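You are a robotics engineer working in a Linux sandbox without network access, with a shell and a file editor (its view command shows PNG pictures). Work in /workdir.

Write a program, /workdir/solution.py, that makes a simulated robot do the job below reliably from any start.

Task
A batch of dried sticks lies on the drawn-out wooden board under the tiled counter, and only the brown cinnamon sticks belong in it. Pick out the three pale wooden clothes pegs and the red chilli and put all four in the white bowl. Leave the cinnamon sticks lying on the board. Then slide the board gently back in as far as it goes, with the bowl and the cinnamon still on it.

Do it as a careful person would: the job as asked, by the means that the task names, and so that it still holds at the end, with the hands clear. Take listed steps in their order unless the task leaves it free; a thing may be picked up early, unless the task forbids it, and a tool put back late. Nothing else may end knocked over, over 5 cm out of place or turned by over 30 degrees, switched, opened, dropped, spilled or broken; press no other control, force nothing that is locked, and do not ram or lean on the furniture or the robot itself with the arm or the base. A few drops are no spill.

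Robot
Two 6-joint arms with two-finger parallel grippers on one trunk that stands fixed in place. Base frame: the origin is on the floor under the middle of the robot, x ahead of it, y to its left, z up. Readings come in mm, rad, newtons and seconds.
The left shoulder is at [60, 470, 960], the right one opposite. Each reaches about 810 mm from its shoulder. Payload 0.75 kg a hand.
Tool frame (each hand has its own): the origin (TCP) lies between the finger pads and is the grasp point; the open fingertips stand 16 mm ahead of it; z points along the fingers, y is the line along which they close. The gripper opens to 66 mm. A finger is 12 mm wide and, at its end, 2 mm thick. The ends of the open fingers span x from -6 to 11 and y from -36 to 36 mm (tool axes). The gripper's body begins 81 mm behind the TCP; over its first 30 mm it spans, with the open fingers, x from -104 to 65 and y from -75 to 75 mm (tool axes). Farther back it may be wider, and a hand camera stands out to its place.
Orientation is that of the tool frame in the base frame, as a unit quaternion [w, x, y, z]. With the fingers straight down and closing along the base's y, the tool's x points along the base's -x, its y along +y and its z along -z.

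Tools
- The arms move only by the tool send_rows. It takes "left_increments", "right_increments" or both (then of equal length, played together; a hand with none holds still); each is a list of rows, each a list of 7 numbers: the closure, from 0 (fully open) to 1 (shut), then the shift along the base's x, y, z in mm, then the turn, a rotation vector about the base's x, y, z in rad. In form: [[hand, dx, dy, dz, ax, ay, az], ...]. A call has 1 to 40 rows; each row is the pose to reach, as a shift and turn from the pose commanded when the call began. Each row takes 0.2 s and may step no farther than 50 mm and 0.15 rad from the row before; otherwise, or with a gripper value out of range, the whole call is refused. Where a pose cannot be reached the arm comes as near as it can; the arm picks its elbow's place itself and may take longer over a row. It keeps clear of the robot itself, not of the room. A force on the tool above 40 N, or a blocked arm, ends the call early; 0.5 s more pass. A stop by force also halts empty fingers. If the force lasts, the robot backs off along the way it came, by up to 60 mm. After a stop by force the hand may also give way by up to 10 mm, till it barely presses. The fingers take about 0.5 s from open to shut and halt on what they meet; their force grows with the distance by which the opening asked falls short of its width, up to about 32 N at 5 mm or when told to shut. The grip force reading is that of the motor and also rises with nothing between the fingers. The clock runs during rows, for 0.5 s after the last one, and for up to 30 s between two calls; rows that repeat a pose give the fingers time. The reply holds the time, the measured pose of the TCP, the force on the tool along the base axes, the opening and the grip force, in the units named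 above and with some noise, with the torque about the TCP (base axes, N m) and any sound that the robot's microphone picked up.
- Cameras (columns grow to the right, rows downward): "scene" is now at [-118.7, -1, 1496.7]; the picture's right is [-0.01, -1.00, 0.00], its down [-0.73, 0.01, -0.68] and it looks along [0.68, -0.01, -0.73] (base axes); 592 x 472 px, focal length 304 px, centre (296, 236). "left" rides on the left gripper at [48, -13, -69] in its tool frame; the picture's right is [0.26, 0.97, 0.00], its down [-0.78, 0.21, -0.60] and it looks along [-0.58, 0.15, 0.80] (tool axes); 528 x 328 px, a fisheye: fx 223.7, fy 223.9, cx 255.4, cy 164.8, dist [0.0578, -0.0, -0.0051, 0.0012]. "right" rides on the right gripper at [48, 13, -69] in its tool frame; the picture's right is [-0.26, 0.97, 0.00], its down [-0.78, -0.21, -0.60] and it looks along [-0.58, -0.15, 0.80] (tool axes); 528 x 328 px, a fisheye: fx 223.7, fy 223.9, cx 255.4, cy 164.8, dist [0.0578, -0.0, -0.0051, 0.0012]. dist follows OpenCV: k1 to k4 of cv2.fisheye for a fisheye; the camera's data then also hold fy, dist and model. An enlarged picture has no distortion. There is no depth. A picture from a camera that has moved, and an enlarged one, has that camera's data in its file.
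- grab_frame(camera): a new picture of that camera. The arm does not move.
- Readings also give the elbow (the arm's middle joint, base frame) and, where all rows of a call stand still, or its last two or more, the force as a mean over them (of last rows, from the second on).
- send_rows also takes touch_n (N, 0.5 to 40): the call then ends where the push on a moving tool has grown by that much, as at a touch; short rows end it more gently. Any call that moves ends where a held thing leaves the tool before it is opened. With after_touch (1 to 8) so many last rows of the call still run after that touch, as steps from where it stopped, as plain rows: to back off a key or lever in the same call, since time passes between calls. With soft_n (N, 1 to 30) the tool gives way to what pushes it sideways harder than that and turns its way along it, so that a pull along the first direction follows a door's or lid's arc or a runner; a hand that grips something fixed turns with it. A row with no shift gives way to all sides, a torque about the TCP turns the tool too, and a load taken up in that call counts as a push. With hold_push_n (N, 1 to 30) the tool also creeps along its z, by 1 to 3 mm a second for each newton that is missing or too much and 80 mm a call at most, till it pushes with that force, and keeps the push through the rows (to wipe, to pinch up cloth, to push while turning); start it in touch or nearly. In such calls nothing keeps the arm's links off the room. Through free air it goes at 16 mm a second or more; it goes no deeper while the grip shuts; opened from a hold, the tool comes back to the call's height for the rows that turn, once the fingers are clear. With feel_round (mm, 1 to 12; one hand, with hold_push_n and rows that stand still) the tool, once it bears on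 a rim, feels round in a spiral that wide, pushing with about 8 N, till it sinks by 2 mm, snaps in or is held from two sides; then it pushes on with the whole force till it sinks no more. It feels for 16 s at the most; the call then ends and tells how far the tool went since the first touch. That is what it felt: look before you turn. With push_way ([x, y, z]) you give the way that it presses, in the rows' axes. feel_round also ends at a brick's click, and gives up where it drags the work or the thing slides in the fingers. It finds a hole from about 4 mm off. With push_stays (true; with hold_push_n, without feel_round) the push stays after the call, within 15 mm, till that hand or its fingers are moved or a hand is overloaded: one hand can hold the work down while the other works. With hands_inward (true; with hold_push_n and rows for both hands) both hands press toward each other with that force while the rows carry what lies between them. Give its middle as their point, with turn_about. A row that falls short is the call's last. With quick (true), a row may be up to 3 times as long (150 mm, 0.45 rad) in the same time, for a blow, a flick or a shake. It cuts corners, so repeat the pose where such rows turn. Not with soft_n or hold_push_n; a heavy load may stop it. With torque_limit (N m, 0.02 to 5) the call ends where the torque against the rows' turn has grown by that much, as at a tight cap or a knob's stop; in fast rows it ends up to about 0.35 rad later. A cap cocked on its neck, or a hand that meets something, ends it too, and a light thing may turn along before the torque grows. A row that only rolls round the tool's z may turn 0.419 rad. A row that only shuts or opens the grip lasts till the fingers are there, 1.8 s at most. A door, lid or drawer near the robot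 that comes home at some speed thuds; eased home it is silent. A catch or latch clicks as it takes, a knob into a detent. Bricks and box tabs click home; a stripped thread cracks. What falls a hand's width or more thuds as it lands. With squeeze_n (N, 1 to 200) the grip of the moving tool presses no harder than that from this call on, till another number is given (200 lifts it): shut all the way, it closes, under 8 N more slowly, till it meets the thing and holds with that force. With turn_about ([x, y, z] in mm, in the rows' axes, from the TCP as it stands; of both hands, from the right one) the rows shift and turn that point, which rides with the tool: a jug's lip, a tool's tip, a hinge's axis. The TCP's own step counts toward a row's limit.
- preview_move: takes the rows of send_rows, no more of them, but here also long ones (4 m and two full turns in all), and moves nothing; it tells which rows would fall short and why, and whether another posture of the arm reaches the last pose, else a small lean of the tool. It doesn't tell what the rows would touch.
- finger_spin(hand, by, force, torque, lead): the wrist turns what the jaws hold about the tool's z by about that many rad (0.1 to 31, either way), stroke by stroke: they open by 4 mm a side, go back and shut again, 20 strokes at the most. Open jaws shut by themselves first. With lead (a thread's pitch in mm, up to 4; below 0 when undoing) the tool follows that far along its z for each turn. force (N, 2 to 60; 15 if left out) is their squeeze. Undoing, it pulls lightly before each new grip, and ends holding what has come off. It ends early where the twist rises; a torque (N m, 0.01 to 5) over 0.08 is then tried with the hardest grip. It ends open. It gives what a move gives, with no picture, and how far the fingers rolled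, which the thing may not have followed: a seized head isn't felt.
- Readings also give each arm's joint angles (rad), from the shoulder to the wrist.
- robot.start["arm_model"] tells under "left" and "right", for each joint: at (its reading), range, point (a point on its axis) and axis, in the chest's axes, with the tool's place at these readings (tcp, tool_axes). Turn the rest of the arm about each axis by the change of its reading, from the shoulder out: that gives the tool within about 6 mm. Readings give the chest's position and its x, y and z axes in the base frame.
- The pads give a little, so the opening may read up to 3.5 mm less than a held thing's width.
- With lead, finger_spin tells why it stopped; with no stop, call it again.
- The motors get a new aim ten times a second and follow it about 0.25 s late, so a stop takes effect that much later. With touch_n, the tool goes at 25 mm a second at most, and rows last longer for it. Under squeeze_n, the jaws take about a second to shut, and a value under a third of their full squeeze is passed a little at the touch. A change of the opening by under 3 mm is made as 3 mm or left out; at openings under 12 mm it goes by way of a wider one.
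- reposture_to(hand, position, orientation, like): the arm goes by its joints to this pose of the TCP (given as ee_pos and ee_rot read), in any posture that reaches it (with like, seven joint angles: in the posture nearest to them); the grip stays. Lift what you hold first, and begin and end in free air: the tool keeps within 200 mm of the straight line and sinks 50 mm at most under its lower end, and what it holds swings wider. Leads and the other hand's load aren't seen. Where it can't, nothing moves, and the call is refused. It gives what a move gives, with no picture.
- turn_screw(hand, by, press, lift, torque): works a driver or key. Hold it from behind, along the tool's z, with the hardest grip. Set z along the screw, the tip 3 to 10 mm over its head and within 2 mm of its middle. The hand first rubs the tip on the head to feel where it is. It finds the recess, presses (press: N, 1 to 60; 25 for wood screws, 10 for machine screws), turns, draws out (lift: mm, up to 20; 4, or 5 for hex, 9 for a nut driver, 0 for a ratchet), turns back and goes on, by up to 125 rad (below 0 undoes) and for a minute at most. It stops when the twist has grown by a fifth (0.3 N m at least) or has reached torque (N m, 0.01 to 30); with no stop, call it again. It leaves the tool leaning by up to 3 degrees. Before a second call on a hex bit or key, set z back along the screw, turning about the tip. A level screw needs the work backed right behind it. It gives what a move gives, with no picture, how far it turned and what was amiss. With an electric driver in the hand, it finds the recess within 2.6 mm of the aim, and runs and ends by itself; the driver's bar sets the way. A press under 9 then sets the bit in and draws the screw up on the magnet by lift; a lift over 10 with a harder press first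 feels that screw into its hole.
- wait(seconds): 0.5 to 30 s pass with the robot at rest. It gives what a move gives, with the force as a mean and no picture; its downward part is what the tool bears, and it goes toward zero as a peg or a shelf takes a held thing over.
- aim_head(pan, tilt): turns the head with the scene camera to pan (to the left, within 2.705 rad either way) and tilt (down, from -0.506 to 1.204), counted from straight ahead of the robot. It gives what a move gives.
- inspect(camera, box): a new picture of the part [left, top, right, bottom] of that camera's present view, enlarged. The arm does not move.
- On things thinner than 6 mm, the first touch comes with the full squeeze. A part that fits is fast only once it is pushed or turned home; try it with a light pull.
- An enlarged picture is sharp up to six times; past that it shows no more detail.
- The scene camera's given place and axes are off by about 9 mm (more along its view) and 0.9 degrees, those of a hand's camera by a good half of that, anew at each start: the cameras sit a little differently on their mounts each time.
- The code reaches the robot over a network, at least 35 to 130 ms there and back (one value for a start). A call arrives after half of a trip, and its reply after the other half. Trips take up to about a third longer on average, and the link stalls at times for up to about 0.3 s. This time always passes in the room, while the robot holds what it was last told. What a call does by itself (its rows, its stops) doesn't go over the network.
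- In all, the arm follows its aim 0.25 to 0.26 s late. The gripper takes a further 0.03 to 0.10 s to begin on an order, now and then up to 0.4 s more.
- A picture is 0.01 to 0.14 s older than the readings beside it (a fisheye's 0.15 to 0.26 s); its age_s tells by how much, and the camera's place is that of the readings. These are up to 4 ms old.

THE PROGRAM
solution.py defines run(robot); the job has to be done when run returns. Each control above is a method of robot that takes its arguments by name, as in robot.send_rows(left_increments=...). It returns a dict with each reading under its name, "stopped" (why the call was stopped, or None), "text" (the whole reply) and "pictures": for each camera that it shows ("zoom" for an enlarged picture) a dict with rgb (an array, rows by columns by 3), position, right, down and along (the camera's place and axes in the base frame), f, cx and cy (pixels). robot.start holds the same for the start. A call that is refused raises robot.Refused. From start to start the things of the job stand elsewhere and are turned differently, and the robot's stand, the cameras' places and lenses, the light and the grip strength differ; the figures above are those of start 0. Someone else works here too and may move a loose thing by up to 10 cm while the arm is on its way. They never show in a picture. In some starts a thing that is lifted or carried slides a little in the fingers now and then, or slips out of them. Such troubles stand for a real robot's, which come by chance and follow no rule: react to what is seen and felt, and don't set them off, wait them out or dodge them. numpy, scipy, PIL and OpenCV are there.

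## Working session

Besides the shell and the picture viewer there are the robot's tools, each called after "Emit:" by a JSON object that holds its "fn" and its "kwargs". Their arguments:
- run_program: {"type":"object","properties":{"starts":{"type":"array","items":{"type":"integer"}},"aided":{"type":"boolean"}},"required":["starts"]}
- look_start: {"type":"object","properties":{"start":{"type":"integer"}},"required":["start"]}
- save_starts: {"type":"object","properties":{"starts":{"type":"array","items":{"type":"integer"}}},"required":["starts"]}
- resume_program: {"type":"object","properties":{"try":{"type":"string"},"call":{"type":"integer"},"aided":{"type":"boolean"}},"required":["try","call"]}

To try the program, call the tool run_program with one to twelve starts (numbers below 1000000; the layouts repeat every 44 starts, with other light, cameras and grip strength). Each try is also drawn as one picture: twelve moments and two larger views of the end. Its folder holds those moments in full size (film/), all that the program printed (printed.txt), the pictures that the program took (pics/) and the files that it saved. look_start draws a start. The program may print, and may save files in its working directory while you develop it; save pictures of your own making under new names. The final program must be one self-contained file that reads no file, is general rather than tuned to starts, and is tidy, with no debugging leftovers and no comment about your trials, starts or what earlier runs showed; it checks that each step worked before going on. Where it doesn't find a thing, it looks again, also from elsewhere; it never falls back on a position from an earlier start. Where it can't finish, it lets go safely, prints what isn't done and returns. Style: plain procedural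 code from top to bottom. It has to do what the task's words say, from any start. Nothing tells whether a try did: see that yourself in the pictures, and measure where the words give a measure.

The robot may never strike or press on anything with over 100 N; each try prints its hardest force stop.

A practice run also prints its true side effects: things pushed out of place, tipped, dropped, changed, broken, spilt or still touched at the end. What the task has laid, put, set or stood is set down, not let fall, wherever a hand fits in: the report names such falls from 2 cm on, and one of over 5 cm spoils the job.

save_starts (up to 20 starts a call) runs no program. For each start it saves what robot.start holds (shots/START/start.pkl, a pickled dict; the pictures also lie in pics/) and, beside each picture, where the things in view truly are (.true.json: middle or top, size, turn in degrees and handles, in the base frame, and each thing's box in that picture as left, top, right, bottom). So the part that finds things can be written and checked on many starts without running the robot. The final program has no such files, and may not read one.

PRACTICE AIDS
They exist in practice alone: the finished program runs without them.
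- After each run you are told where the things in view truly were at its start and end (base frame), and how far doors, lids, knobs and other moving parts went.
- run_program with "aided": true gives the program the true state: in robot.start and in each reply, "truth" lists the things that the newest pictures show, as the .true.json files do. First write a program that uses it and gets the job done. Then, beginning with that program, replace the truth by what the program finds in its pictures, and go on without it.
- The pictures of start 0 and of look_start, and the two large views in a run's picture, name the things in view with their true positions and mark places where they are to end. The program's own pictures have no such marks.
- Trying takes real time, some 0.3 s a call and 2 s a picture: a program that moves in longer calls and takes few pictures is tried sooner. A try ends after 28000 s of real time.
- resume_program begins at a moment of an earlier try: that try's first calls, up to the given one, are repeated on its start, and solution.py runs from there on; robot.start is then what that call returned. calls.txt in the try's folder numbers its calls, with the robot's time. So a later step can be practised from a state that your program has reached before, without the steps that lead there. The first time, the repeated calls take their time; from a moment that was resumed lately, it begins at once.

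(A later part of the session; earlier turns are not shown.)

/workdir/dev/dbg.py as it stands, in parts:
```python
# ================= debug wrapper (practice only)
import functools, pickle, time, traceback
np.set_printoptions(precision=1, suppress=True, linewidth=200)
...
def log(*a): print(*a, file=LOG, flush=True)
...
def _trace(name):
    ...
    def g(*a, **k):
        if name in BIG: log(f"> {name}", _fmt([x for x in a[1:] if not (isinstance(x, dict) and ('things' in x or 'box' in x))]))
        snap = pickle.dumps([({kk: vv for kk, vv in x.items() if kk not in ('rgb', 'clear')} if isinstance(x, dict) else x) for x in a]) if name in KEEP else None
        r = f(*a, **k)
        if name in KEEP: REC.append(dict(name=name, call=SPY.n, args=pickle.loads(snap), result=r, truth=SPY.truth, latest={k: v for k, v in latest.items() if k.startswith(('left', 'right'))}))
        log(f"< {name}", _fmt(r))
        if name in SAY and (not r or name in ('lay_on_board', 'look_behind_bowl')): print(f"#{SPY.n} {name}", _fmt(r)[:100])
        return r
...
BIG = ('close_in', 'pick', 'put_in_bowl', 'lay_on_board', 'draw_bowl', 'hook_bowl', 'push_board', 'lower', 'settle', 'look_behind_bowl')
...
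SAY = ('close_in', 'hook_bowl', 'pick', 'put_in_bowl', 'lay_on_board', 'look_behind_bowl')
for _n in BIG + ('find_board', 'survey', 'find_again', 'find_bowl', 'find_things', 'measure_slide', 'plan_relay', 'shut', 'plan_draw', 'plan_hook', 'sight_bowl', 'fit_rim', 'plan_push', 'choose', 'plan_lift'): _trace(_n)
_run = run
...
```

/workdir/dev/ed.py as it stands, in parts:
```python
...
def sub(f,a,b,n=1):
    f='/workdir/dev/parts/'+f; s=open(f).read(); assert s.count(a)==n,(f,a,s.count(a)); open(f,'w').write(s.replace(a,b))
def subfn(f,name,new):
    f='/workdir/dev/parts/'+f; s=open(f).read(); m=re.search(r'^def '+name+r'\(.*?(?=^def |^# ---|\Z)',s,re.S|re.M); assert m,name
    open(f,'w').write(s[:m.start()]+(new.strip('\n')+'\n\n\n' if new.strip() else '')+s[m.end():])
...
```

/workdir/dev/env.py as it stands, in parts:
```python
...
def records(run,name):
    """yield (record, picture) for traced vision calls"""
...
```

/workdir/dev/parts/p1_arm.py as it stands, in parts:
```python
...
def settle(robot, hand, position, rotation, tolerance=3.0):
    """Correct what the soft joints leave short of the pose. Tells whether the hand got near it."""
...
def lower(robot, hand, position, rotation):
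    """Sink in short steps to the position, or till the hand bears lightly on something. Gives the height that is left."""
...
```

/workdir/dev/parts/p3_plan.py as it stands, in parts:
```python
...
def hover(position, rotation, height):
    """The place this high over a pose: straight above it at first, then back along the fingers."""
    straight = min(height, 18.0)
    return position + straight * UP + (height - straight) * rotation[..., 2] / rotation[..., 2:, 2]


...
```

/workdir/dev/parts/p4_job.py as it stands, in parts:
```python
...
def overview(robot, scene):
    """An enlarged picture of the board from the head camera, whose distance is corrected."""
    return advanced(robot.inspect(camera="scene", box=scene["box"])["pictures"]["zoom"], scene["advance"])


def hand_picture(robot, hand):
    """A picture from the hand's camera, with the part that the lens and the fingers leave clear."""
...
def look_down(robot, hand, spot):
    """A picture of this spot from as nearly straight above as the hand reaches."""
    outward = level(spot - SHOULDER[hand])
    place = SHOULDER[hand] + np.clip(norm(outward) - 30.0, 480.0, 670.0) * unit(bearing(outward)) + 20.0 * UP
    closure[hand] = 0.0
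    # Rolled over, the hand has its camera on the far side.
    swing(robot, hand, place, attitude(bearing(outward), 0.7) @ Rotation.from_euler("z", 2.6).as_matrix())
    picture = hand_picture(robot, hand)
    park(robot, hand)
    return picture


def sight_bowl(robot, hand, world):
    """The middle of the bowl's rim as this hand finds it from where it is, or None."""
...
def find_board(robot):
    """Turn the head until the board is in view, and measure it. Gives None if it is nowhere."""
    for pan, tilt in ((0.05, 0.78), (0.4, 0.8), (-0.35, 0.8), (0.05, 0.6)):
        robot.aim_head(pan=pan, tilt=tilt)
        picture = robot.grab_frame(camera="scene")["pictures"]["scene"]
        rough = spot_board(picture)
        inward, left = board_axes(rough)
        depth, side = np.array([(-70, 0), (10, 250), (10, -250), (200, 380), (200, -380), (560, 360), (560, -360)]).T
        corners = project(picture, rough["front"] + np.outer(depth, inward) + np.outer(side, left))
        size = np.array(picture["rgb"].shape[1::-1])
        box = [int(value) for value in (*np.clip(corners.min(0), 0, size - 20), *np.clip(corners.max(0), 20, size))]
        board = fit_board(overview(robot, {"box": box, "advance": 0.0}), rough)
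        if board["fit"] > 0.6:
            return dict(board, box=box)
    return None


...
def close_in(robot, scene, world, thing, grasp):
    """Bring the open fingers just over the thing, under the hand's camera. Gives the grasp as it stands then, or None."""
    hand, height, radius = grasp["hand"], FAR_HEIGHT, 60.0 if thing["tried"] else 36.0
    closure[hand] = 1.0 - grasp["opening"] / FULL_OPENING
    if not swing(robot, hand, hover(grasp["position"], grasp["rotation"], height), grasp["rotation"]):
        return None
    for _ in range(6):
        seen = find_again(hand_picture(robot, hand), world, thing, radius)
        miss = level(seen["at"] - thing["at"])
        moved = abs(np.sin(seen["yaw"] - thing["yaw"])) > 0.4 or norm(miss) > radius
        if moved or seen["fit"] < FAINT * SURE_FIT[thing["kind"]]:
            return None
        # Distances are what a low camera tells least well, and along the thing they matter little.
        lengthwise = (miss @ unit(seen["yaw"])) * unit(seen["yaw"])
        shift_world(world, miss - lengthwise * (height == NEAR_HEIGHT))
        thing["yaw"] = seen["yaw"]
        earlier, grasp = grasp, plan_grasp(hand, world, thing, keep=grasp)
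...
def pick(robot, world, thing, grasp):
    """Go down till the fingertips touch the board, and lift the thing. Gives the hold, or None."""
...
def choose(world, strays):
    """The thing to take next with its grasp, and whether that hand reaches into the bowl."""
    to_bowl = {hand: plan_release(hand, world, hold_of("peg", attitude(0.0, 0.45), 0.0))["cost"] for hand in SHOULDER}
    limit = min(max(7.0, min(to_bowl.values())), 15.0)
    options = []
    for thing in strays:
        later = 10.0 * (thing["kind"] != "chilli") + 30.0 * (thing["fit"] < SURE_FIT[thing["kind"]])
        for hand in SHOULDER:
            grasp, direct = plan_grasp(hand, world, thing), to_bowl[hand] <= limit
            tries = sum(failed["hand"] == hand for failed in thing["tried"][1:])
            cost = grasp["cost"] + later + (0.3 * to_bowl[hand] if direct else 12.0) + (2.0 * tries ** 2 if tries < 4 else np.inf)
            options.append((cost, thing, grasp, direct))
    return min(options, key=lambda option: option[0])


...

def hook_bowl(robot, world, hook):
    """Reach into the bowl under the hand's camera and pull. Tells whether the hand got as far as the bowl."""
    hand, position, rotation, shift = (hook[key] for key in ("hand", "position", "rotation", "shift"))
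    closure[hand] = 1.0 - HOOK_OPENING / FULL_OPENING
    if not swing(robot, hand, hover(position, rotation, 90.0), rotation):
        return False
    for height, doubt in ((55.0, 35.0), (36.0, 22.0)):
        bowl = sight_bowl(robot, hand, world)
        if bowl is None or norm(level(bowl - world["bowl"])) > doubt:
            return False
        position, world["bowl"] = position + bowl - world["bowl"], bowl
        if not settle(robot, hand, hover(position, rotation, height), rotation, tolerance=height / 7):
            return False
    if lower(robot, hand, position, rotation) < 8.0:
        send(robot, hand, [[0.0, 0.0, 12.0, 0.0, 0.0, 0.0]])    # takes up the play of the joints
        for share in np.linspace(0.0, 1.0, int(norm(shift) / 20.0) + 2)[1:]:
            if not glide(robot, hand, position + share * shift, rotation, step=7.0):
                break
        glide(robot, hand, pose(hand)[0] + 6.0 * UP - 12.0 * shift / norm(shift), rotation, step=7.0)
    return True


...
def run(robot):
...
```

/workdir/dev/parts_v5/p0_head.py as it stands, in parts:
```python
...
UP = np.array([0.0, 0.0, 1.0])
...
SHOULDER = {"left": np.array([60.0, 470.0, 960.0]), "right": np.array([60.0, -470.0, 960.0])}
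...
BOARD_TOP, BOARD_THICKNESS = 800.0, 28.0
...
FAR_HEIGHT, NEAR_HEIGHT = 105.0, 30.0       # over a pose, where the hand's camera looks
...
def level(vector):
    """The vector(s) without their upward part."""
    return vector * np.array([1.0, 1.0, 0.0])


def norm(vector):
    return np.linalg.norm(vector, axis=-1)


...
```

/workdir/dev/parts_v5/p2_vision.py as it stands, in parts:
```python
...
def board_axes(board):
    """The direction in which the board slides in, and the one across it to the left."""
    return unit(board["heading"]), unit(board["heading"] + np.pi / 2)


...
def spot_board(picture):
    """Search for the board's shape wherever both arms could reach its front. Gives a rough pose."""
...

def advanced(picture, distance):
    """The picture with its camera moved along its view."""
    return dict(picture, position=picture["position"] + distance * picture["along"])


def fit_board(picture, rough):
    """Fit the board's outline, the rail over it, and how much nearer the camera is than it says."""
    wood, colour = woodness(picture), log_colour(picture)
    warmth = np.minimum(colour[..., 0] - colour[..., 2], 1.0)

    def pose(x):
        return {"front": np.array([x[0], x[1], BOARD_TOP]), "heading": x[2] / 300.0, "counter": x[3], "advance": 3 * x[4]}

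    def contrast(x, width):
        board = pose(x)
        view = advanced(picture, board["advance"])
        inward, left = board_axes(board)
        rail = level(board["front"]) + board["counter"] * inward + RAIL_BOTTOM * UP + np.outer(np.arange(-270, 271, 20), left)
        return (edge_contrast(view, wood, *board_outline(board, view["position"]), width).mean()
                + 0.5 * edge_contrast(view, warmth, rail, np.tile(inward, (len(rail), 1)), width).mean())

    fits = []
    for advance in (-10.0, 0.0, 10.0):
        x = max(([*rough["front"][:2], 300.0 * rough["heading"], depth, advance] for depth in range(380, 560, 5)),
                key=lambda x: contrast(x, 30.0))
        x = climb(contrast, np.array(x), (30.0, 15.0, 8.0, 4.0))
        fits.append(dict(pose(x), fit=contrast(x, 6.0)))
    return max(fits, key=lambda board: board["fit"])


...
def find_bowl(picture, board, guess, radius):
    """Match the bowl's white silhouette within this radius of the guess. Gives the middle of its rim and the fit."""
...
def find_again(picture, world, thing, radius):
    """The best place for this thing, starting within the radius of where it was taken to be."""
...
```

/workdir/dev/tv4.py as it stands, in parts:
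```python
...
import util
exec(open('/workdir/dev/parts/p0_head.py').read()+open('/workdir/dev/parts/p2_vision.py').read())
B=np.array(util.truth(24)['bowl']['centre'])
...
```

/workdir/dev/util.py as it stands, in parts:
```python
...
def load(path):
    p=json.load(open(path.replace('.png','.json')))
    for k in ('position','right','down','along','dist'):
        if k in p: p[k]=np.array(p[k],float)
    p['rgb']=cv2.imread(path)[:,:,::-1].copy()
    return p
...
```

View /workdir/dev/m0.png

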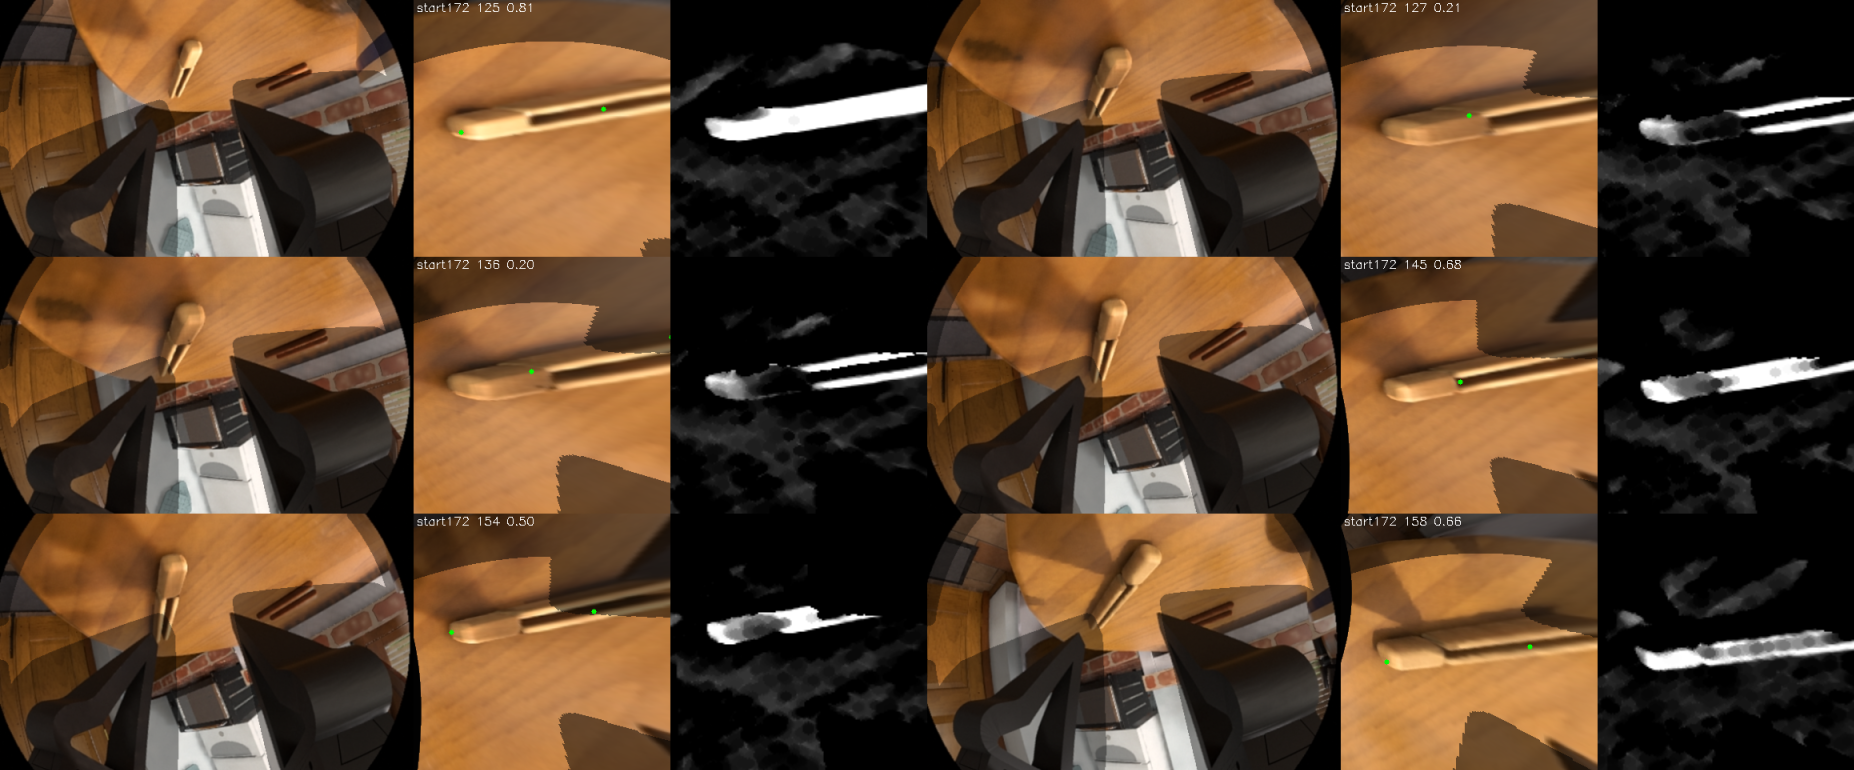

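```bash
cd /workdir/dev; nproc; cat > t_h.py <<'EOF'
exec(open('/workdir/dev/env.py').read())
import re
from multiprocessing import Pool
cv2.setNumThreads(1)
HS=np.arange(-18,37,6.0)
def job(run):
    T=open(run+'/log.txt').read(); out=[]
    picks=[]
    for blk in T.split('> close_in ')[1:]:
        calls=[int(x) for x in re.findall(r'#(\d+) grab_frame',blk.split('< close_in')[0])]
        m=re.search(r'> pick.*?hand=(\w+) position=\[\s*(\S+)\s+(\S+)\s+(\S+)\] rotation=\((.*?)\)[^\n]*\n> lower.*?< lower (\S+).*?< shut (\S+)',blk,re.S)
        if m: 
            g=re.findall(r'hand=(\w+) position=\[\s*(\S+)\s+(\S+)\s+(\S+)\] rotation=\((.*?)\)',re.search(r'> pick[^\n]*',blk)[0])[-1]
            picks.append((calls,g[0],np.array(g[1:4],float),[float(x) for x in g[4].split(',')],float(m[6])-14,float(m[7])))
    recs={r['call']:(r,p) for r,p in records(run,'find_again')}
    for calls,hand,pos,rot,e,op in picks:
        views=[]
        for c in calls:
            if c not in recs: continue
            r,p=recs[c]; _,w,t,rad=r['args']
            res=[find_again(dict(p,position=p['position']-h*UP),w,t,45.0) for h in HS]
            views.append(dict(call=c,z=p['position'][2],fit=[x['fit'] for x in res],at=[x['at'] for x in res],yaw=[x['yaw'] for x in res]))
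        out.append(dict(run=run[14:],hand=hand,pos=pos,rot=rot,e=e,op=op,kind=t['kind'],yaw=t['yaw'],views=views))
    return out
if __name__=='__main__':
    runs=sorted(glob.glob('/workdir/runs/02[6-9]_*'))
    with Pool(os.cpu_count()) as P: R=sum(P.map(job,runs,1),[])
    pickle.dump(R,open('/workdir/dev/h.pkl','wb')); print(len(R))
EOF
time python3 t_h.py
```

```text
2
Still running in the background as job /tmp/bash_jobs.1000/9bdf9303b4e4 (pid 8887).
```

```bash
cd /workdir/dev; cat /tmp/bash_jobs.1000/9bdf9303b4e4/std*; cat > t_h2.py <<'EOF'
exec(open('/workdir/dev/env.py').read())
R=pickle.load(open('h.pkl','rb')); HS=np.arange(-18,37,6.0)
def est(v,sig):
    f=np.array(v['fit'])-(HS/sig)**2; w=np.maximum(f-f.max()+0.05,0); return w@HS/w.sum()
ok=[r for r in R if r['op']>3 and r['views']]
e=np.array([r['e'] for r in ok]); reach=np.array([norm(level(r['pos']-SHOULDER[r['hand']])) for r in ok]); pitch=np.array([r['rot'][1] for r in ok])
for lo,hi in ((400,550),(550,620),(620,680),(680,720),(720,800)):
    m=(reach>lo)&(reach<=hi); print(lo,hi,m.sum(),'e',e[m].mean().round(1),e[m].std().round(1),e[m].min().round(),e[m].max().round())
for kind in ('peg','chilli'):
  m=np.array([r['kind']==kind for r in ok])
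  for vi,name in ((0,'far'),(1,'mid'),(-1,'near')):
    for sig in (1e3,100):
        h=np.array([est(r['views'][vi],sig) for r in ok]); c=np.polyfit(h[m],e[m],1)
        print(kind,name,sig,'h',h[m].mean().round(1),h[m].std().round(1),'corr',np.corrcoef(h[m],e[m])[0,1].round(2),'fit',np.round(c,2).tolist(),'e sd',e[m].std().round(1),'res',(e[m]-np.polyval(c,h[m])).std().round(1))
for r in R:
    if r['op']<3 or abs(r['e'])>11: print(r['run'],r['hand'],r['kind'],r['rot'],'skew',round((np.degrees(r['yaw'])-r['rot'][0]+90)%180-90),'e',round(r['e']),'op',r['op'],'h',[round(est(v,1e3)) for v in r['views']],'fit',np.round(r['views'][-1]['fit'],2).tolist() if r['op']<3 else '')
EOF
python3 t_h2.py
```

```text
real	19m41.870s
user	37m25.042s
sys	0m47.214s
2
205
400 550 63 e 1.7 2.1 -2.0 7.0
550 620 67 e 1.8 3.3 -7.0 9.0
620 680 33 e 2.3 3.1 -5.0 9.0
680 720 23 e 3.6 4.7 -4.0 13.0
720 800 9 e 4.4 3.5 -2.0 10.0
peg far 1000.0 h -3.1 8.0 corr 0.79 fit [0.34, 3.13] e sd 3.5 res 2.1
peg far 100 h -2.4 6.3 corr 0.78 fit [0.43, 3.11] e sd 3.5 res 2.1
peg mid 1000.0 h -3.3 7.1 corr 0.77 fit [0.37, 3.3] e sd 3.5 res 2.2
peg mid 100 h -2.5 6.0 corr 0.76 fit [0.44, 3.15] e sd 3.5 res 2.2
peg near 1000.0 h -3.8 6.5 corr 0.58 fit [0.3, 3.22] e sd 3.5 res 2.8
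peg near 100 h -3.1 5.7 corr 0.6 fit [0.36, 3.17] e sd 3.5 res 2.8
chilli far 1000.0 h -16.0 1.4 corr 0.4 fit [0.74, 14.37] e sd 2.6 res 2.4
chilli far 100 h -13.9 1.9 corr 0.55 fit [0.75, 13.0] e sd 2.6 res 2.2
chilli mid 1000.0 h -16.3 1.6 corr 0.43 fit [0.71, 14.16] e sd 2.6 res 2.4
chilli mid 100 h -14.6 2.1 corr 0.47 fit [0.58, 11.11] e sd 2.6 res 2.3
chilli near 1000.0 h -15.4 2.7 corr 0.49 fit [0.47, 9.73] e sd 2.6 res 2.3
chilli near 100 h -13.9 3.0 corr 0.56 fit [0.49, 9.46] e sd 2.6 res 2.2
027_start89 right peg [5.0, 40.0, 15.0] skew -45 e -2 op 0.0 h [-13, -10, -12, -16, -16] fit [0.86, 0.83, 0.77, 0.7, 0.6, 0.49, 0.41, 0.34, 0.0, -0.0]
027_start89 right peg [25.0, 52.0, 0.0] skew 25 e 2 op 0.0 h [0, -3, -10] fit [0.66, 0.74, 0.71, 0.67, 0.57, 0.45, -0.0, -0.0, -0.0, -0.0]
027_start89 right peg [-6.0, 52.0, 15.0] skew -34 e 2 op 0.0 h [-16, -14, -11] fit [0.77, 0.8, 0.8, 0.64, 0.51, 0.4, 0.28, 0.0, 0.0, -0.0]
027_start89 right peg [6.0, 45.0, 15.0] skew -35 e -2 op 0.0 h [-9, -10, -18, -18] fit [0.81, 0.72, 0.62, 0.52, 0.41, 0.32, 0.27, -0.0, 0.0, -0.02]
028_start109 right peg [51.0, 45.0, -8.0] skew 36 e 19 op 0.0 h [21, 10, -7, 2] fit [0.65, 0.78, 0.79, 0.85, 0.83, 0.69, 0.55, 0.41, 0.0, -0.0]
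028_start109 right peg [50.0, 45.0, 0.0] skew 36 e 22 op 0.0 h [23, 9, 0] fit [0.78, 0.78, 0.74, 0.79, 0.82, 0.71, 0.56, 0.43, -0.0, -0.0]
028_start109 right peg [61.0, 45.0, 0.0] skew 25 e 13 op 9.6 h [19, 8, -5] fit 
028_start97 right peg [37.0, 52.0, 0.0] skew 36 e 14 op 0.0 h [6, 5, -9, -12, -10] fit [0.6, 0.62, 0.61, 0.58, 0.52, 0.43, 0.29, -0.0, -0.0, -0.0]
029_start153 right peg [48.0, 45.0, -8.0] skew 37 e 19 op 0.0 h [28, 13, -13, -12] fit [0.73, 0.77, 0.73, 0.67, 0.6, 0.5, 0.39, -0.0, -0.0, 0.0]
029_start153 right peg [51.0, 45.0, -8.0] skew 33 e 19 op 0.0 h [26, 14, -10] fit [0.7, 0.79, 0.77, 0.73, 0.65, 0.55, 0.45, 0.29, -0.0, -0.0]
029_start153 right peg [47.0, 45.0, 0.0] skew 38 e 22 op 0.0 h [23, 6, 3, -7] fit [0.6, 0.72, 0.76, 0.72, 0.66, 0.58, 0.49, 0.38, 0.0, -0.0]
029_start153 right peg [58.0, 45.0, 0.0] skew 25 e 12 op 11.4 h [20, 14, 2] fit 
```

```bash
cd /workdir/dev; python3 - <<'EOF'
from ed import *
subfn(V,'advanced','''
def lowered(picture, distance):
    """The picture with its camera taken to be so much lower than it says."""
    return dict(picture, position=picture["position"] - distance * UP)
''')
sub(V,'''and how much nearer the camera is than it says."""''','''and how much lower the camera is than it says."""''')
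sub(V,'''        return {"front": np.array([x[0], x[1], BOARD_TOP]), "heading": x[2] / 300.0, "counter": x[3], "advance": 3 * x[4]}
''','''        sag = 2.0 * x[4]
        front = np.array([x[0], x[1], BOARD_TOP]) + sag * level(picture["along"]) / picture["along"][2]
        return {"front": front, "heading": x[2] / 300.0, "counter": x[3], "sag": sag}
''')
sub(V,'''        view = advanced(picture, board["advance"])''','''        view = lowered(picture, board["sag"])''')
sub(V,'''    for advance in (-10.0, 0.0, 10.0):''','''    for low in (-10.0, 0.0, 10.0):''')
sub(V,'''depth, advance] for depth''','''depth, low] for depth''')
sub(J,'''whose distance is corrected."""
    return advanced(robot.inspect(camera="scene", box=scene["box"])["pictures"]["zoom"], scene["advance"])''','''whose height is corrected."""
    return lowered(robot.inspect(camera="scene", box=scene["box"])["pictures"]["zoom"], scene["sag"])''')
sub(J,'''"advance": 0.0}''','''"sag": 0.0}''')
s=open('parts/p2_vision.py').read().rstrip('\n')+'''


def judge_sag(picture, world, peg, radius):
    """How much lower the fingertips hang than they read, judged by how large a peg appears from well over it."""
    sags = np.arange(-18.0, 37.0, 9.0)
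    fits = np.array([find_again(lowered(picture, sag), world, peg, radius)["fit"] for sag in sags])
    weight = np.maximum(fits - fits.max() + 0.05, 0.0)
    # Most of it comes from a drooping wrist, which tells twice as much at that distance as at the fingertips.
    return 0.5 * np.average(sags, weights=weight)


'''
open('parts/p2_vision.py','w').write(s)
sub(J,'''    hand, height, radius = grasp["hand"], FAR_HEIGHT, 60.0 if thing["tried"] else 36.0
''','''    hand, height, radius, sag = grasp["hand"], FAR_HEIGHT, 60.0 if thing["tried"] else 36.0, 0.0
''')
sub(J,'''        seen = find_again(hand_picture(robot, hand), world, thing, radius)
''','''        picture = hand_picture(robot, hand)
        if height == FAR_HEIGHT and thing["kind"] == "peg":
            sag = judge_sag(picture, world, thing, 45.0)
        seen = find_again(lowered(picture, sag), world, thing, radius)
''')
sub(V,'''def judge_sag(picture, world, peg, radius):''','''def judge_sag(picture, world, peg):''')
sub(V,'''world, peg, radius)["fit"]''','''world, peg, 45.0)["fit"]''')
sub(J,'''judge_sag(picture, world, thing, 45.0)''','''judge_sag(picture, world, thing)''')
sub(J,'''def hook_bowl(robot, world, hook):''','''def hook_bowl(robot, scene, world, hook):''')
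sub(J,'''hook_bowl(robot, world, hook):''','''hook_bowl(robot, scene, world, hook):''')
sub(J,'''    for height, doubt in ((55.0, 35.0), (36.0, 22.0)):
        bowl = sight_bowl(robot, hand, world)
        if bowl is None or norm(level(bowl - world["bowl"])) > doubt:
            return False
        position, world["bowl"] = position + bowl - world["bowl"], bowl
        if not settle(robot, hand, hover(position, rotation, height), rotation, tolerance=height / 7):
            return False
''','''    for height, doubt in ((55.0, 42.0), (36.0, 22.0)):
        bowl = sight_bowl(robot, hand, world)
        if bowl is None:
            return False
        miss = bowl - world["bowl"]
        position, world["bowl"], world["offset"] = position + miss, bowl, world["offset"] + level(miss)
        scene["offsets"].append(world["offset"])
        if norm(level(miss)) > doubt or not settle(robot, hand, hover(position, rotation, height), rotation, tolerance=height / 7):
            return False
''')
sub(J,'''(2.0 * tries ** 2 if tries < 4 else np.inf)''','''(2.0 * tries ** 2 if tries < 7 else np.inf)''')
EOF
grep -n "advance" parts/*; sed -i "s/'choose', 'plan_lift')/'choose', 'plan_lift', 'judge_sag')/" dbg.py
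python3 - <<'EOF'
s=open('/workdir/dev/dbg.py').read()
s=s.replace("        if name in BIG: log(","        if name == 'find_again' and sys._getframe(1).f_code.co_name != 'close_in': return f(*a, **k)\n        if name in BIG: log(").replace("import functools,","import sys, functools,")
open('/workdir/dev/dbg.py','w').write(s)
EOF
./build.sh dbg; cat > t_h3.py <<'EOF'
exec(open('/workdir/dev/t_h2.py').read().split('for lo,hi')[0])
for lo,hi in ((-20,25),(25,38),(38,60)):
    m=np.array([r['kind']=='peg' for r in ok])&(pitch>lo)&(pitch<=hi)
    h=np.array([est(r['views'][0],1e3) for r in ok]); c=np.polyfit(h[m],e[m],1)
    print(lo,hi,m.sum(),'h',h[m].mean().round(1),h[m].std().round(1),h[m].min().round(),h[m].max().round(),'fit',np.round(c,2).tolist(),'e sd',e[m].std().round(1),'res',(e[m]-np.polyval(c,h[m])).std().round(1))
EOF
python3 t_h3.py
cat > t_fb.py <<'EOF'
exec(open('/workdir/dev/env.py').read())
import re
out=[]
for run in ['029_start142','022_start7','022_start11','024_start59','022_start4','026_start85','023_start111','026_start80','029_start132','029_start134','029_start153','029_start172']:
    run='/workdir/runs/'+run; fs=sorted(glob.glob(run+'/pics/*.png')); sc=[f for f in fs if f.endswith('scene.png')][1]; z=[f for f in fs if f.endswith('zoom.png')][0]
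    rough=spot_board(util.load(sc)); p=util.load(z); b=fit_board(p,rough); p=lowered(p,b['sag'])
    bowl,f=find_bowl(p,b,b['front']+230*board_axes(b)[0],330.0)
    t=re.search(r'TRUTH.*bowl\[(\d+), (-?\d+)',open(run+'/log.txt').read())
    print(run[14:],round(b['sag']),round(float(b['fit']),2),round(b['counter']),bowl[:2]-(int(t[1]),int(t[2])))
EOF
python3 t_fb.py
```

```text
1328 ../solution.py
-20 25 90 h -3.9 6.9 -17.0 11.0 fit [0.24, 2.73] e sd 2.3 res 1.6
25 38 20 h -4.0 9.7 -16.0 17.0 fit [0.38, 2.19] e sd 4.4 res 2.4
38 60 36 h -0.8 9.1 -16.0 20.0 fit [0.43, 3.88] e sd 4.5 res 2.3
029_start142 29 0.87 465 [24.4 -3.8]
022_start7 33 0.87 462 [ 4.1 -4.7]
022_start11 13 0.96 466 [13.  18.3]
024_start59 21 0.95 470 [ 5.7 16. ]
022_start4 26 0.99 464 [4.3 4.4]
026_start85 -10 0.95 465 [-18.7  -7.6]
023_start111 13 0.94 463 [13.9 10.6]
026_start80 -2 0.95 459 [-19.  -20.1]
029_start132 -17 0.95 469 [13.4 11.6]
029_start134 5 1.06 462 [-0.7 -4. ]
029_start153 7 0.93 463 [ 5.3 10.2]
029_start172 5 0.93 462 [  6.6 -13. ]
```

Emit:
{"fn": "run_program", "kwargs": {"starts": [142,153,172,109,89,97,133,135,137,138], "aided": true}}

```text
start 142: the program ran to its end; ended at 311 s after 205 calls; force stops 0; side effects: none; picture: runs/030_start142/film.png
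truly, at the start (base frame, mm): dried chilli middle [396.0, 37.0, 806.0], turned -17.0 degrees; soup bowl middle [619.0, 30.0, 830.0], turned -57.0 degrees; dolly peg middle [419.0, 127.0, 805.0], turned 113.0 degrees; dolly peg middle [471.0, 197.0, 805.0], turned -34.0 degrees; dolly peg middle [588.0, -152.0, 805.0], turned 93.0 degrees; pull-out board middle [693.0, 179.0, 786.0], slid to 200.0 (shut 0.0, open 200.0); cinnamon stick middle [671.0, -134.0, 804.0], turned -45.0 degrees
truly, at the end (base frame, mm): soup bowl middle [662.0, 47.0, 830.0], turned -77.0 degrees; dolly peg middle [651.0, 49.0, 818.0], turned 125.0 degrees; dolly peg middle [667.0, 51.0, 822.0], turned -55.0 degrees; dolly peg middle [655.0, 49.0, 832.0], turned 54.0 degrees; pull-out board middle [837.0, 324.0, 786.0], slid to -4.3 (shut 0.0, open 200.0)
truly, parts that move: pull-out board slides from 0 (shut) to 200 (open) mm: 200 at the start, -4.3 to 200 on the way, -4.3 at the end
The board is in as far as the bowl allows, about 117 mm short of its own stop.
calls 205 clock 311.1 real 929

start 153: the program ran to its end; ended at 332 s after 224 calls; force stops 0; side effects: dried chilli was let fall 2 cm into its place; picture: runs/030_start153/film.png
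truly, at the start (base frame, mm): dried chilli middle [483.0, 91.0, 806.0], turned 139.0 degrees; soup bowl middle [690.0, 110.0, 830.0], turned -45.0 degrees; dolly peg middle [496.0, 180.0, 805.0], turned 127.0 degrees; dolly peg middle [626.0, 259.0, 805.0], turned -45.0 degrees; dolly peg middle [682.0, -120.0, 805.0], turned 95.0 degrees; pull-out board middle [763.0, 179.0, 786.0], slid to 200.0 (shut 0.0, open 200.0)
truly, at the end (base frame, mm): dried chilli middle [723.0, 137.0, 810.0], turned 140.0 degrees; soup bowl middle [723.0, 141.0, 830.0], turned -50.0 degrees; dolly peg middle [723.0, 141.0, 822.0], turned 143.0 degrees; dolly peg middle [718.0, 143.0, 833.0], turned -38.0 degrees; dolly peg middle [716.0, 134.0, 843.0], turned 43.0 degrees; pull-out board middle [957.0, 373.0, 786.0], slid to -73.8 (shut 0.0, open 200.0)
truly, parts that move: pull-out board slides from 0 (shut) to 200 (open) mm: 200 at the start, -73.8 to 200 on the way, -73.8 at the end
#41 close_in None
The board is in as far as the bowl allows, about 44 mm short of its own stop.
calls 224 clock 331.5 real 1071

start 172: the program ran to its end; ended at 364 s after 241 calls; force stops 0; side effects: none; picture: runs/030_start172/film.png
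truly, at the start (base frame, mm): dried chilli middle [508.0, 64.0, 806.0], turned -56.0 degrees; soup bowl middle [672.0, 93.0, 830.0], turned -45.0 degrees; dolly peg middle [573.0, 206.0, 805.0], turned -45.0 degrees; dolly peg middle [513.0, 194.0, 805.0], turned -25.0 degrees; dolly peg middle [713.0, -136.0, 805.0], turned 163.0 degrees; pull-out board middle [763.0, 179.0, 786.0], slid to 200.0 (shut 0.0, open 200.0)
truly, at the end (base frame, mm): dried chilli middle [700.0, 133.0, 810.0], turned -30.0 degrees; soup bowl middle [697.0, 127.0, 830.0], turned -52.0 degrees; dolly peg middle [688.0, 125.0, 819.0], turned -33.0 degrees; dolly peg middle [702.0, 134.0, 822.0], turned -33.0 degrees; dolly peg middle [679.0, 86.0, 841.0], turned -152.0 degrees; pull-out board middle [939.0, 355.0, 786.0], slid to -48.0 (shut 0.0, open 200.0)
truly, parts that move: pull-out board slides from 0 (shut) to 200 (open) mm: 200 at the start, -48 to 200 on the way, -48 at the end
#142 close_in None
The board is in as far as the bowl allows, about 70 mm short of its own stop.
calls 241 clock 363.9 real 1166

start 109: the program ran to its end; ended at 301 s after 204 calls; force stops 0; side effects: none; picture: runs/030_start109/film.png
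truly, at the start (base frame, mm): dried chilli middle [483.0, 91.0, 806.0], turned 139.0 degrees; soup bowl middle [690.0, 110.0, 830.0], turned -45.0 degrees; dolly peg middle [496.0, 180.0, 805.0], turned 127.0 degrees; dolly peg middle [626.0, 259.0, 805.0], turned -45.0 degrees; dolly peg middle [682.0, -120.0, 805.0], turned 95.0 degrees; pull-out board middle [763.0, 179.0, 786.0], slid to 200.0 (shut 0.0, open 200.0)
truly, at the end (base frame, mm): dried chilli middle [715.0, 141.0, 810.0], turned 166.0 degrees; soup bowl middle [717.0, 147.0, 830.0], turned -29.0 degrees; dolly peg middle [715.0, 139.0, 822.0], turned 165.0 degrees; dolly peg middle [711.0, 155.0, 818.0], turned -13.0 degrees; dolly peg middle [721.0, 136.0, 832.0], turned 53.0 degrees; pull-out board middle [959.0, 375.0, 786.0], slid to -76.8 (shut 0.0, open 200.0)
truly, parts that move: pull-out board slides from 0 (shut) to 200 (open) mm: 200 at the start, -76.8 to 200 on the way, -76.8 at the end
The board is in as far as the bowl allows, about 44 mm short of its own stop.
calls 204 clock 301.0 real 971

start 89: the program ran to its end; ended at 346 s after 236 calls; force stops 0; side effects: none; picture: runs/030_start89/film.png
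truly, at the start (base frame, mm): dried chilli middle [487.0, 46.0, 806.0], turned 46.0 degrees; soup bowl middle [615.0, -48.0, 830.0], turned 54.0 degrees; dolly peg middle [501.0, 117.0, 805.0], turned -38.0 degrees; dolly peg middle [593.0, 91.0, 805.0], turned 49.0 degrees; dolly peg middle [706.0, -169.0, 805.0], turned -45.0 degrees; pull-out board middle [763.0, 179.0, 786.0], slid to 200.0 (shut 0.0, open 200.0)
truly, at the end (base frame, mm): soup bowl middle [806.0, 136.0, 830.0], turned 49.0 degrees; dolly peg middle [798.0, 137.0, 844.0], turned -144.0 degrees; dolly peg middle [799.0, 138.0, 833.0], turned 35.0 degrees; dolly peg middle [803.0, 140.0, 822.0], turned 32.0 degrees; pull-out board middle [976.0, 392.0, 786.0], slid to -100.6 (shut 0.0, open 200.0)
truly, parts that move: pull-out board slides from 0 (shut) to 200 (open) mm: 200 at the start, -100.6 to 200 on the way, -100.6 at the end
#153 lay_on_board None
The board is in as far as the bowl allows, about 16 mm short of its own stop.
calls 236 clock 345.9 real 1034

start 97: the program ran to its end; ended at 373 s after 243 calls; force stops 2, the hardest at 40 N; side effects: none; picture: runs/030_start97/film.png
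truly, at the start (base frame, mm): dried chilli middle [461.0, 152.0, 806.0], turned -100.0 degrees; soup bowl middle [682.0, 102.0, 830.0], turned -45.0 degrees; dolly peg middle [583.0, 215.0, 805.0], turned -45.0 degrees; dolly peg middle [618.0, 250.0, 805.0], turned -45.0 degrees; dolly peg middle [718.0, -93.0, 805.0], turned 80.0 degrees; pull-out board middle [728.0, 144.0, 786.0], slid to 200.0 (shut 0.0, open 200.0)
truly, at the end (base frame, mm): dried chilli middle [717.0, 127.0, 810.0], turned -131.0 degrees; soup bowl middle [717.0, 126.0, 830.0], turned -66.0 degrees; dolly peg middle [714.0, 127.0, 823.0], turned -42.0 degrees; dolly peg middle [722.0, 135.0, 823.0], turned -42.0 degrees; dolly peg middle [712.0, 122.0, 833.0], turned 43.0 degrees; pull-out board middle [948.0, 364.0, 786.0], slid to -110.7 (shut 0.0, open 200.0)
truly, parts that move: pull-out board slides from 0 (shut) to 200 (open) mm: 200 at the start, -110.7 to 200 on the way, -110.7 at the end
#46 stopped in row 6 (right hand): the force on the tool passed its limit at 40 N (the reading
#47 stopped in row 4 (right hand): the force on the tool passed its limit at 40 N (the reading
The board is in as far as the bowl allows, about 11 mm short of its own stop.
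calls 243 clock 372.8 real 1192

start 133: the program ran to its end; ended at 414 s after 259 calls; force stops 0; side effects: none; picture: runs/030_start133/film.png
truly, at the start (base frame, mm): dried chilli middle [487.0, 46.0, 806.0], turned 46.0 degrees; soup bowl middle [615.0, -48.0, 830.0], turned 54.0 degrees; dolly peg middle [501.0, 117.0, 805.0], turned -38.0 degrees; dolly peg middle [593.0, 91.0, 805.0], turned 49.0 degrees; dolly peg middle [706.0, -169.0, 805.0], turned -45.0 degrees; pull-out board middle [763.0, 179.0, 786.0], slid to 200.0 (shut 0.0, open 200.0)
truly, at the end (base frame, mm): soup bowl middle [802.0, 135.0, 830.0], turned 65.0 degrees; dolly peg middle [812.0, 137.0, 834.0], turned -145.0 degrees; dolly peg middle [796.0, 141.0, 822.0], turned 48.0 degrees; dolly peg middle [805.0, 130.0, 823.0], turned 47.0 degrees; pull-out board middle [978.0, 394.0, 786.0], slid to -103.3 (shut 0.0, open 200.0)
truly, parts that move: pull-out board slides from 0 (shut) to 200 (open) mm: 200 at the start, -103.3 to 200 on the way, -103.3 at the end
#84 stopped in row 1 (right hand): the held thing left the tool; the commanded pose is now the
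#85 pick None
#169 lay_on_board None
#175 close_in None
The board is in as far as the bowl allows, about 12 mm short of its own stop.
calls 259 clock 414.2 real 1220

start 135: the program ran to its end; ended at 322 s after 209 calls; force stops 0; side effects: none; picture: runs/030_start135/film.png
truly, at the start (base frame, mm): dried chilli middle [460.0, 78.0, 806.0], turned -137.0 degrees; soup bowl middle [558.0, -30.0, 830.0], turned 144.0 degrees; dolly peg middle [428.0, 114.0, 805.0], turned 21.0 degrees; dolly peg middle [554.0, 187.0, 805.0], turned -45.0 degrees; dolly peg middle [695.0, -170.0, 805.0], turned 140.0 degrees; pull-out board middle [728.0, 144.0, 786.0], slid to 200.0 (shut 0.0, open 200.0)
truly, at the end (base frame, mm): dried chilli middle [740.0, 141.0, 810.0], turned -147.0 degrees; soup bowl middle [737.0, 141.0, 830.0], turned 138.0 degrees; dolly peg middle [744.0, 146.0, 822.0], turned -56.0 degrees; dolly peg middle [738.0, 144.0, 833.0], turned -46.0 degrees; dolly peg middle [730.0, 140.0, 839.0], turned -140.0 degrees; pull-out board middle [931.0, 347.0, 786.0], slid to -86.8 (shut 0.0, open 200.0)
truly, parts that move: pull-out board slides from 0 (shut) to 200 (open) mm: 200 at the start, -86.8 to 200 on the way, -86.8 at the end
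#45 close_in None
The board is in as far as the bowl allows, about 35 mm short of its own stop.
calls 209 clock 321.8 real 977

start 137: the program ran to its end; ended at 286 s after 181 calls; force stops 0; side effects: dried chilli was let fall 3 cm into its place; picture: runs/030_start137/film.png
truly, at the start (base frame, mm): dried chilli middle [511.0, -68.0, 806.0], turned 122.0 degrees; soup bowl middle [622.0, -16.0, 830.0], turned 35.0 degrees; dolly peg middle [520.0, 151.0, 805.0], turned -24.0 degrees; dolly peg middle [426.0, 127.0, 805.0], turned 144.0 degrees; dolly peg middle [671.0, -201.0, 805.0], turned -59.0 degrees; pull-out board middle [728.0, 144.0, 786.0], slid to 200.0 (shut 0.0, open 200.0)
truly, at the end (base frame, mm): dried chilli middle [760.0, 121.0, 810.0], turned 133.0 degrees; soup bowl middle [756.0, 116.0, 830.0], turned 33.0 degrees; dolly peg middle [761.0, 115.0, 832.0], turned -48.0 degrees; dolly peg middle [750.0, 121.0, 843.0], turned 134.0 degrees; dolly peg middle [756.0, 119.0, 822.0], turned 27.0 degrees; pull-out board middle [886.0, 302.0, 786.0], slid to -23.2 (shut 0.0, open 200.0)
truly, parts that move: pull-out board slides from 0 (shut) to 200 (open) mm: 200 at the start, -23.2 to 200 on the way, -23.2 at the end
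The board is in as far as the bowl allows, about 98 mm short of its own stop.
calls 181 clock 286.2 real 843

start 138: the program ran to its end; ended at 297 s after 200 calls; force stops 0; side effects: none; picture: runs/030_start138/film.png
truly, at the start (base frame, mm): dried chilli middle [418.0, 23.0, 806.0], turned 150.0 degrees; soup bowl middle [605.0, 9.0, 830.0], turned 47.0 degrees; dolly peg middle [448.0, 178.0, 805.0], turned 59.0 degrees; dolly peg middle [461.0, 68.0, 805.0], turned -61.0 degrees; dolly peg middle [624.0, -158.0, 805.0], turned -49.0 degrees; pull-out board middle [693.0, 179.0, 786.0], slid to 200.0 (shut 0.0, open 200.0)
truly, at the end (base frame, mm): dried chilli middle [729.0, 145.0, 810.0], turned 133.0 degrees; soup bowl middle [727.0, 144.0, 830.0], turned 49.0 degrees; dolly peg middle [729.0, 147.0, 822.0], turned -46.0 degrees; dolly peg middle [723.0, 153.0, 833.0], turned -44.0 degrees; dolly peg middle [729.0, 142.0, 843.0], turned 51.0 degrees; pull-out board middle [845.0, 331.0, 786.0], slid to -14.9 (shut 0.0, open 200.0)
truly, parts that move: pull-out board slides from 0 (shut) to 200 (open) mm: 200 at the start, -14.9 to 200 on the way, -14.9 at the end
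The board is in as far as the bowl allows, about 103 mm short of its own stop.
calls 200 clock 296.6 real 871
```

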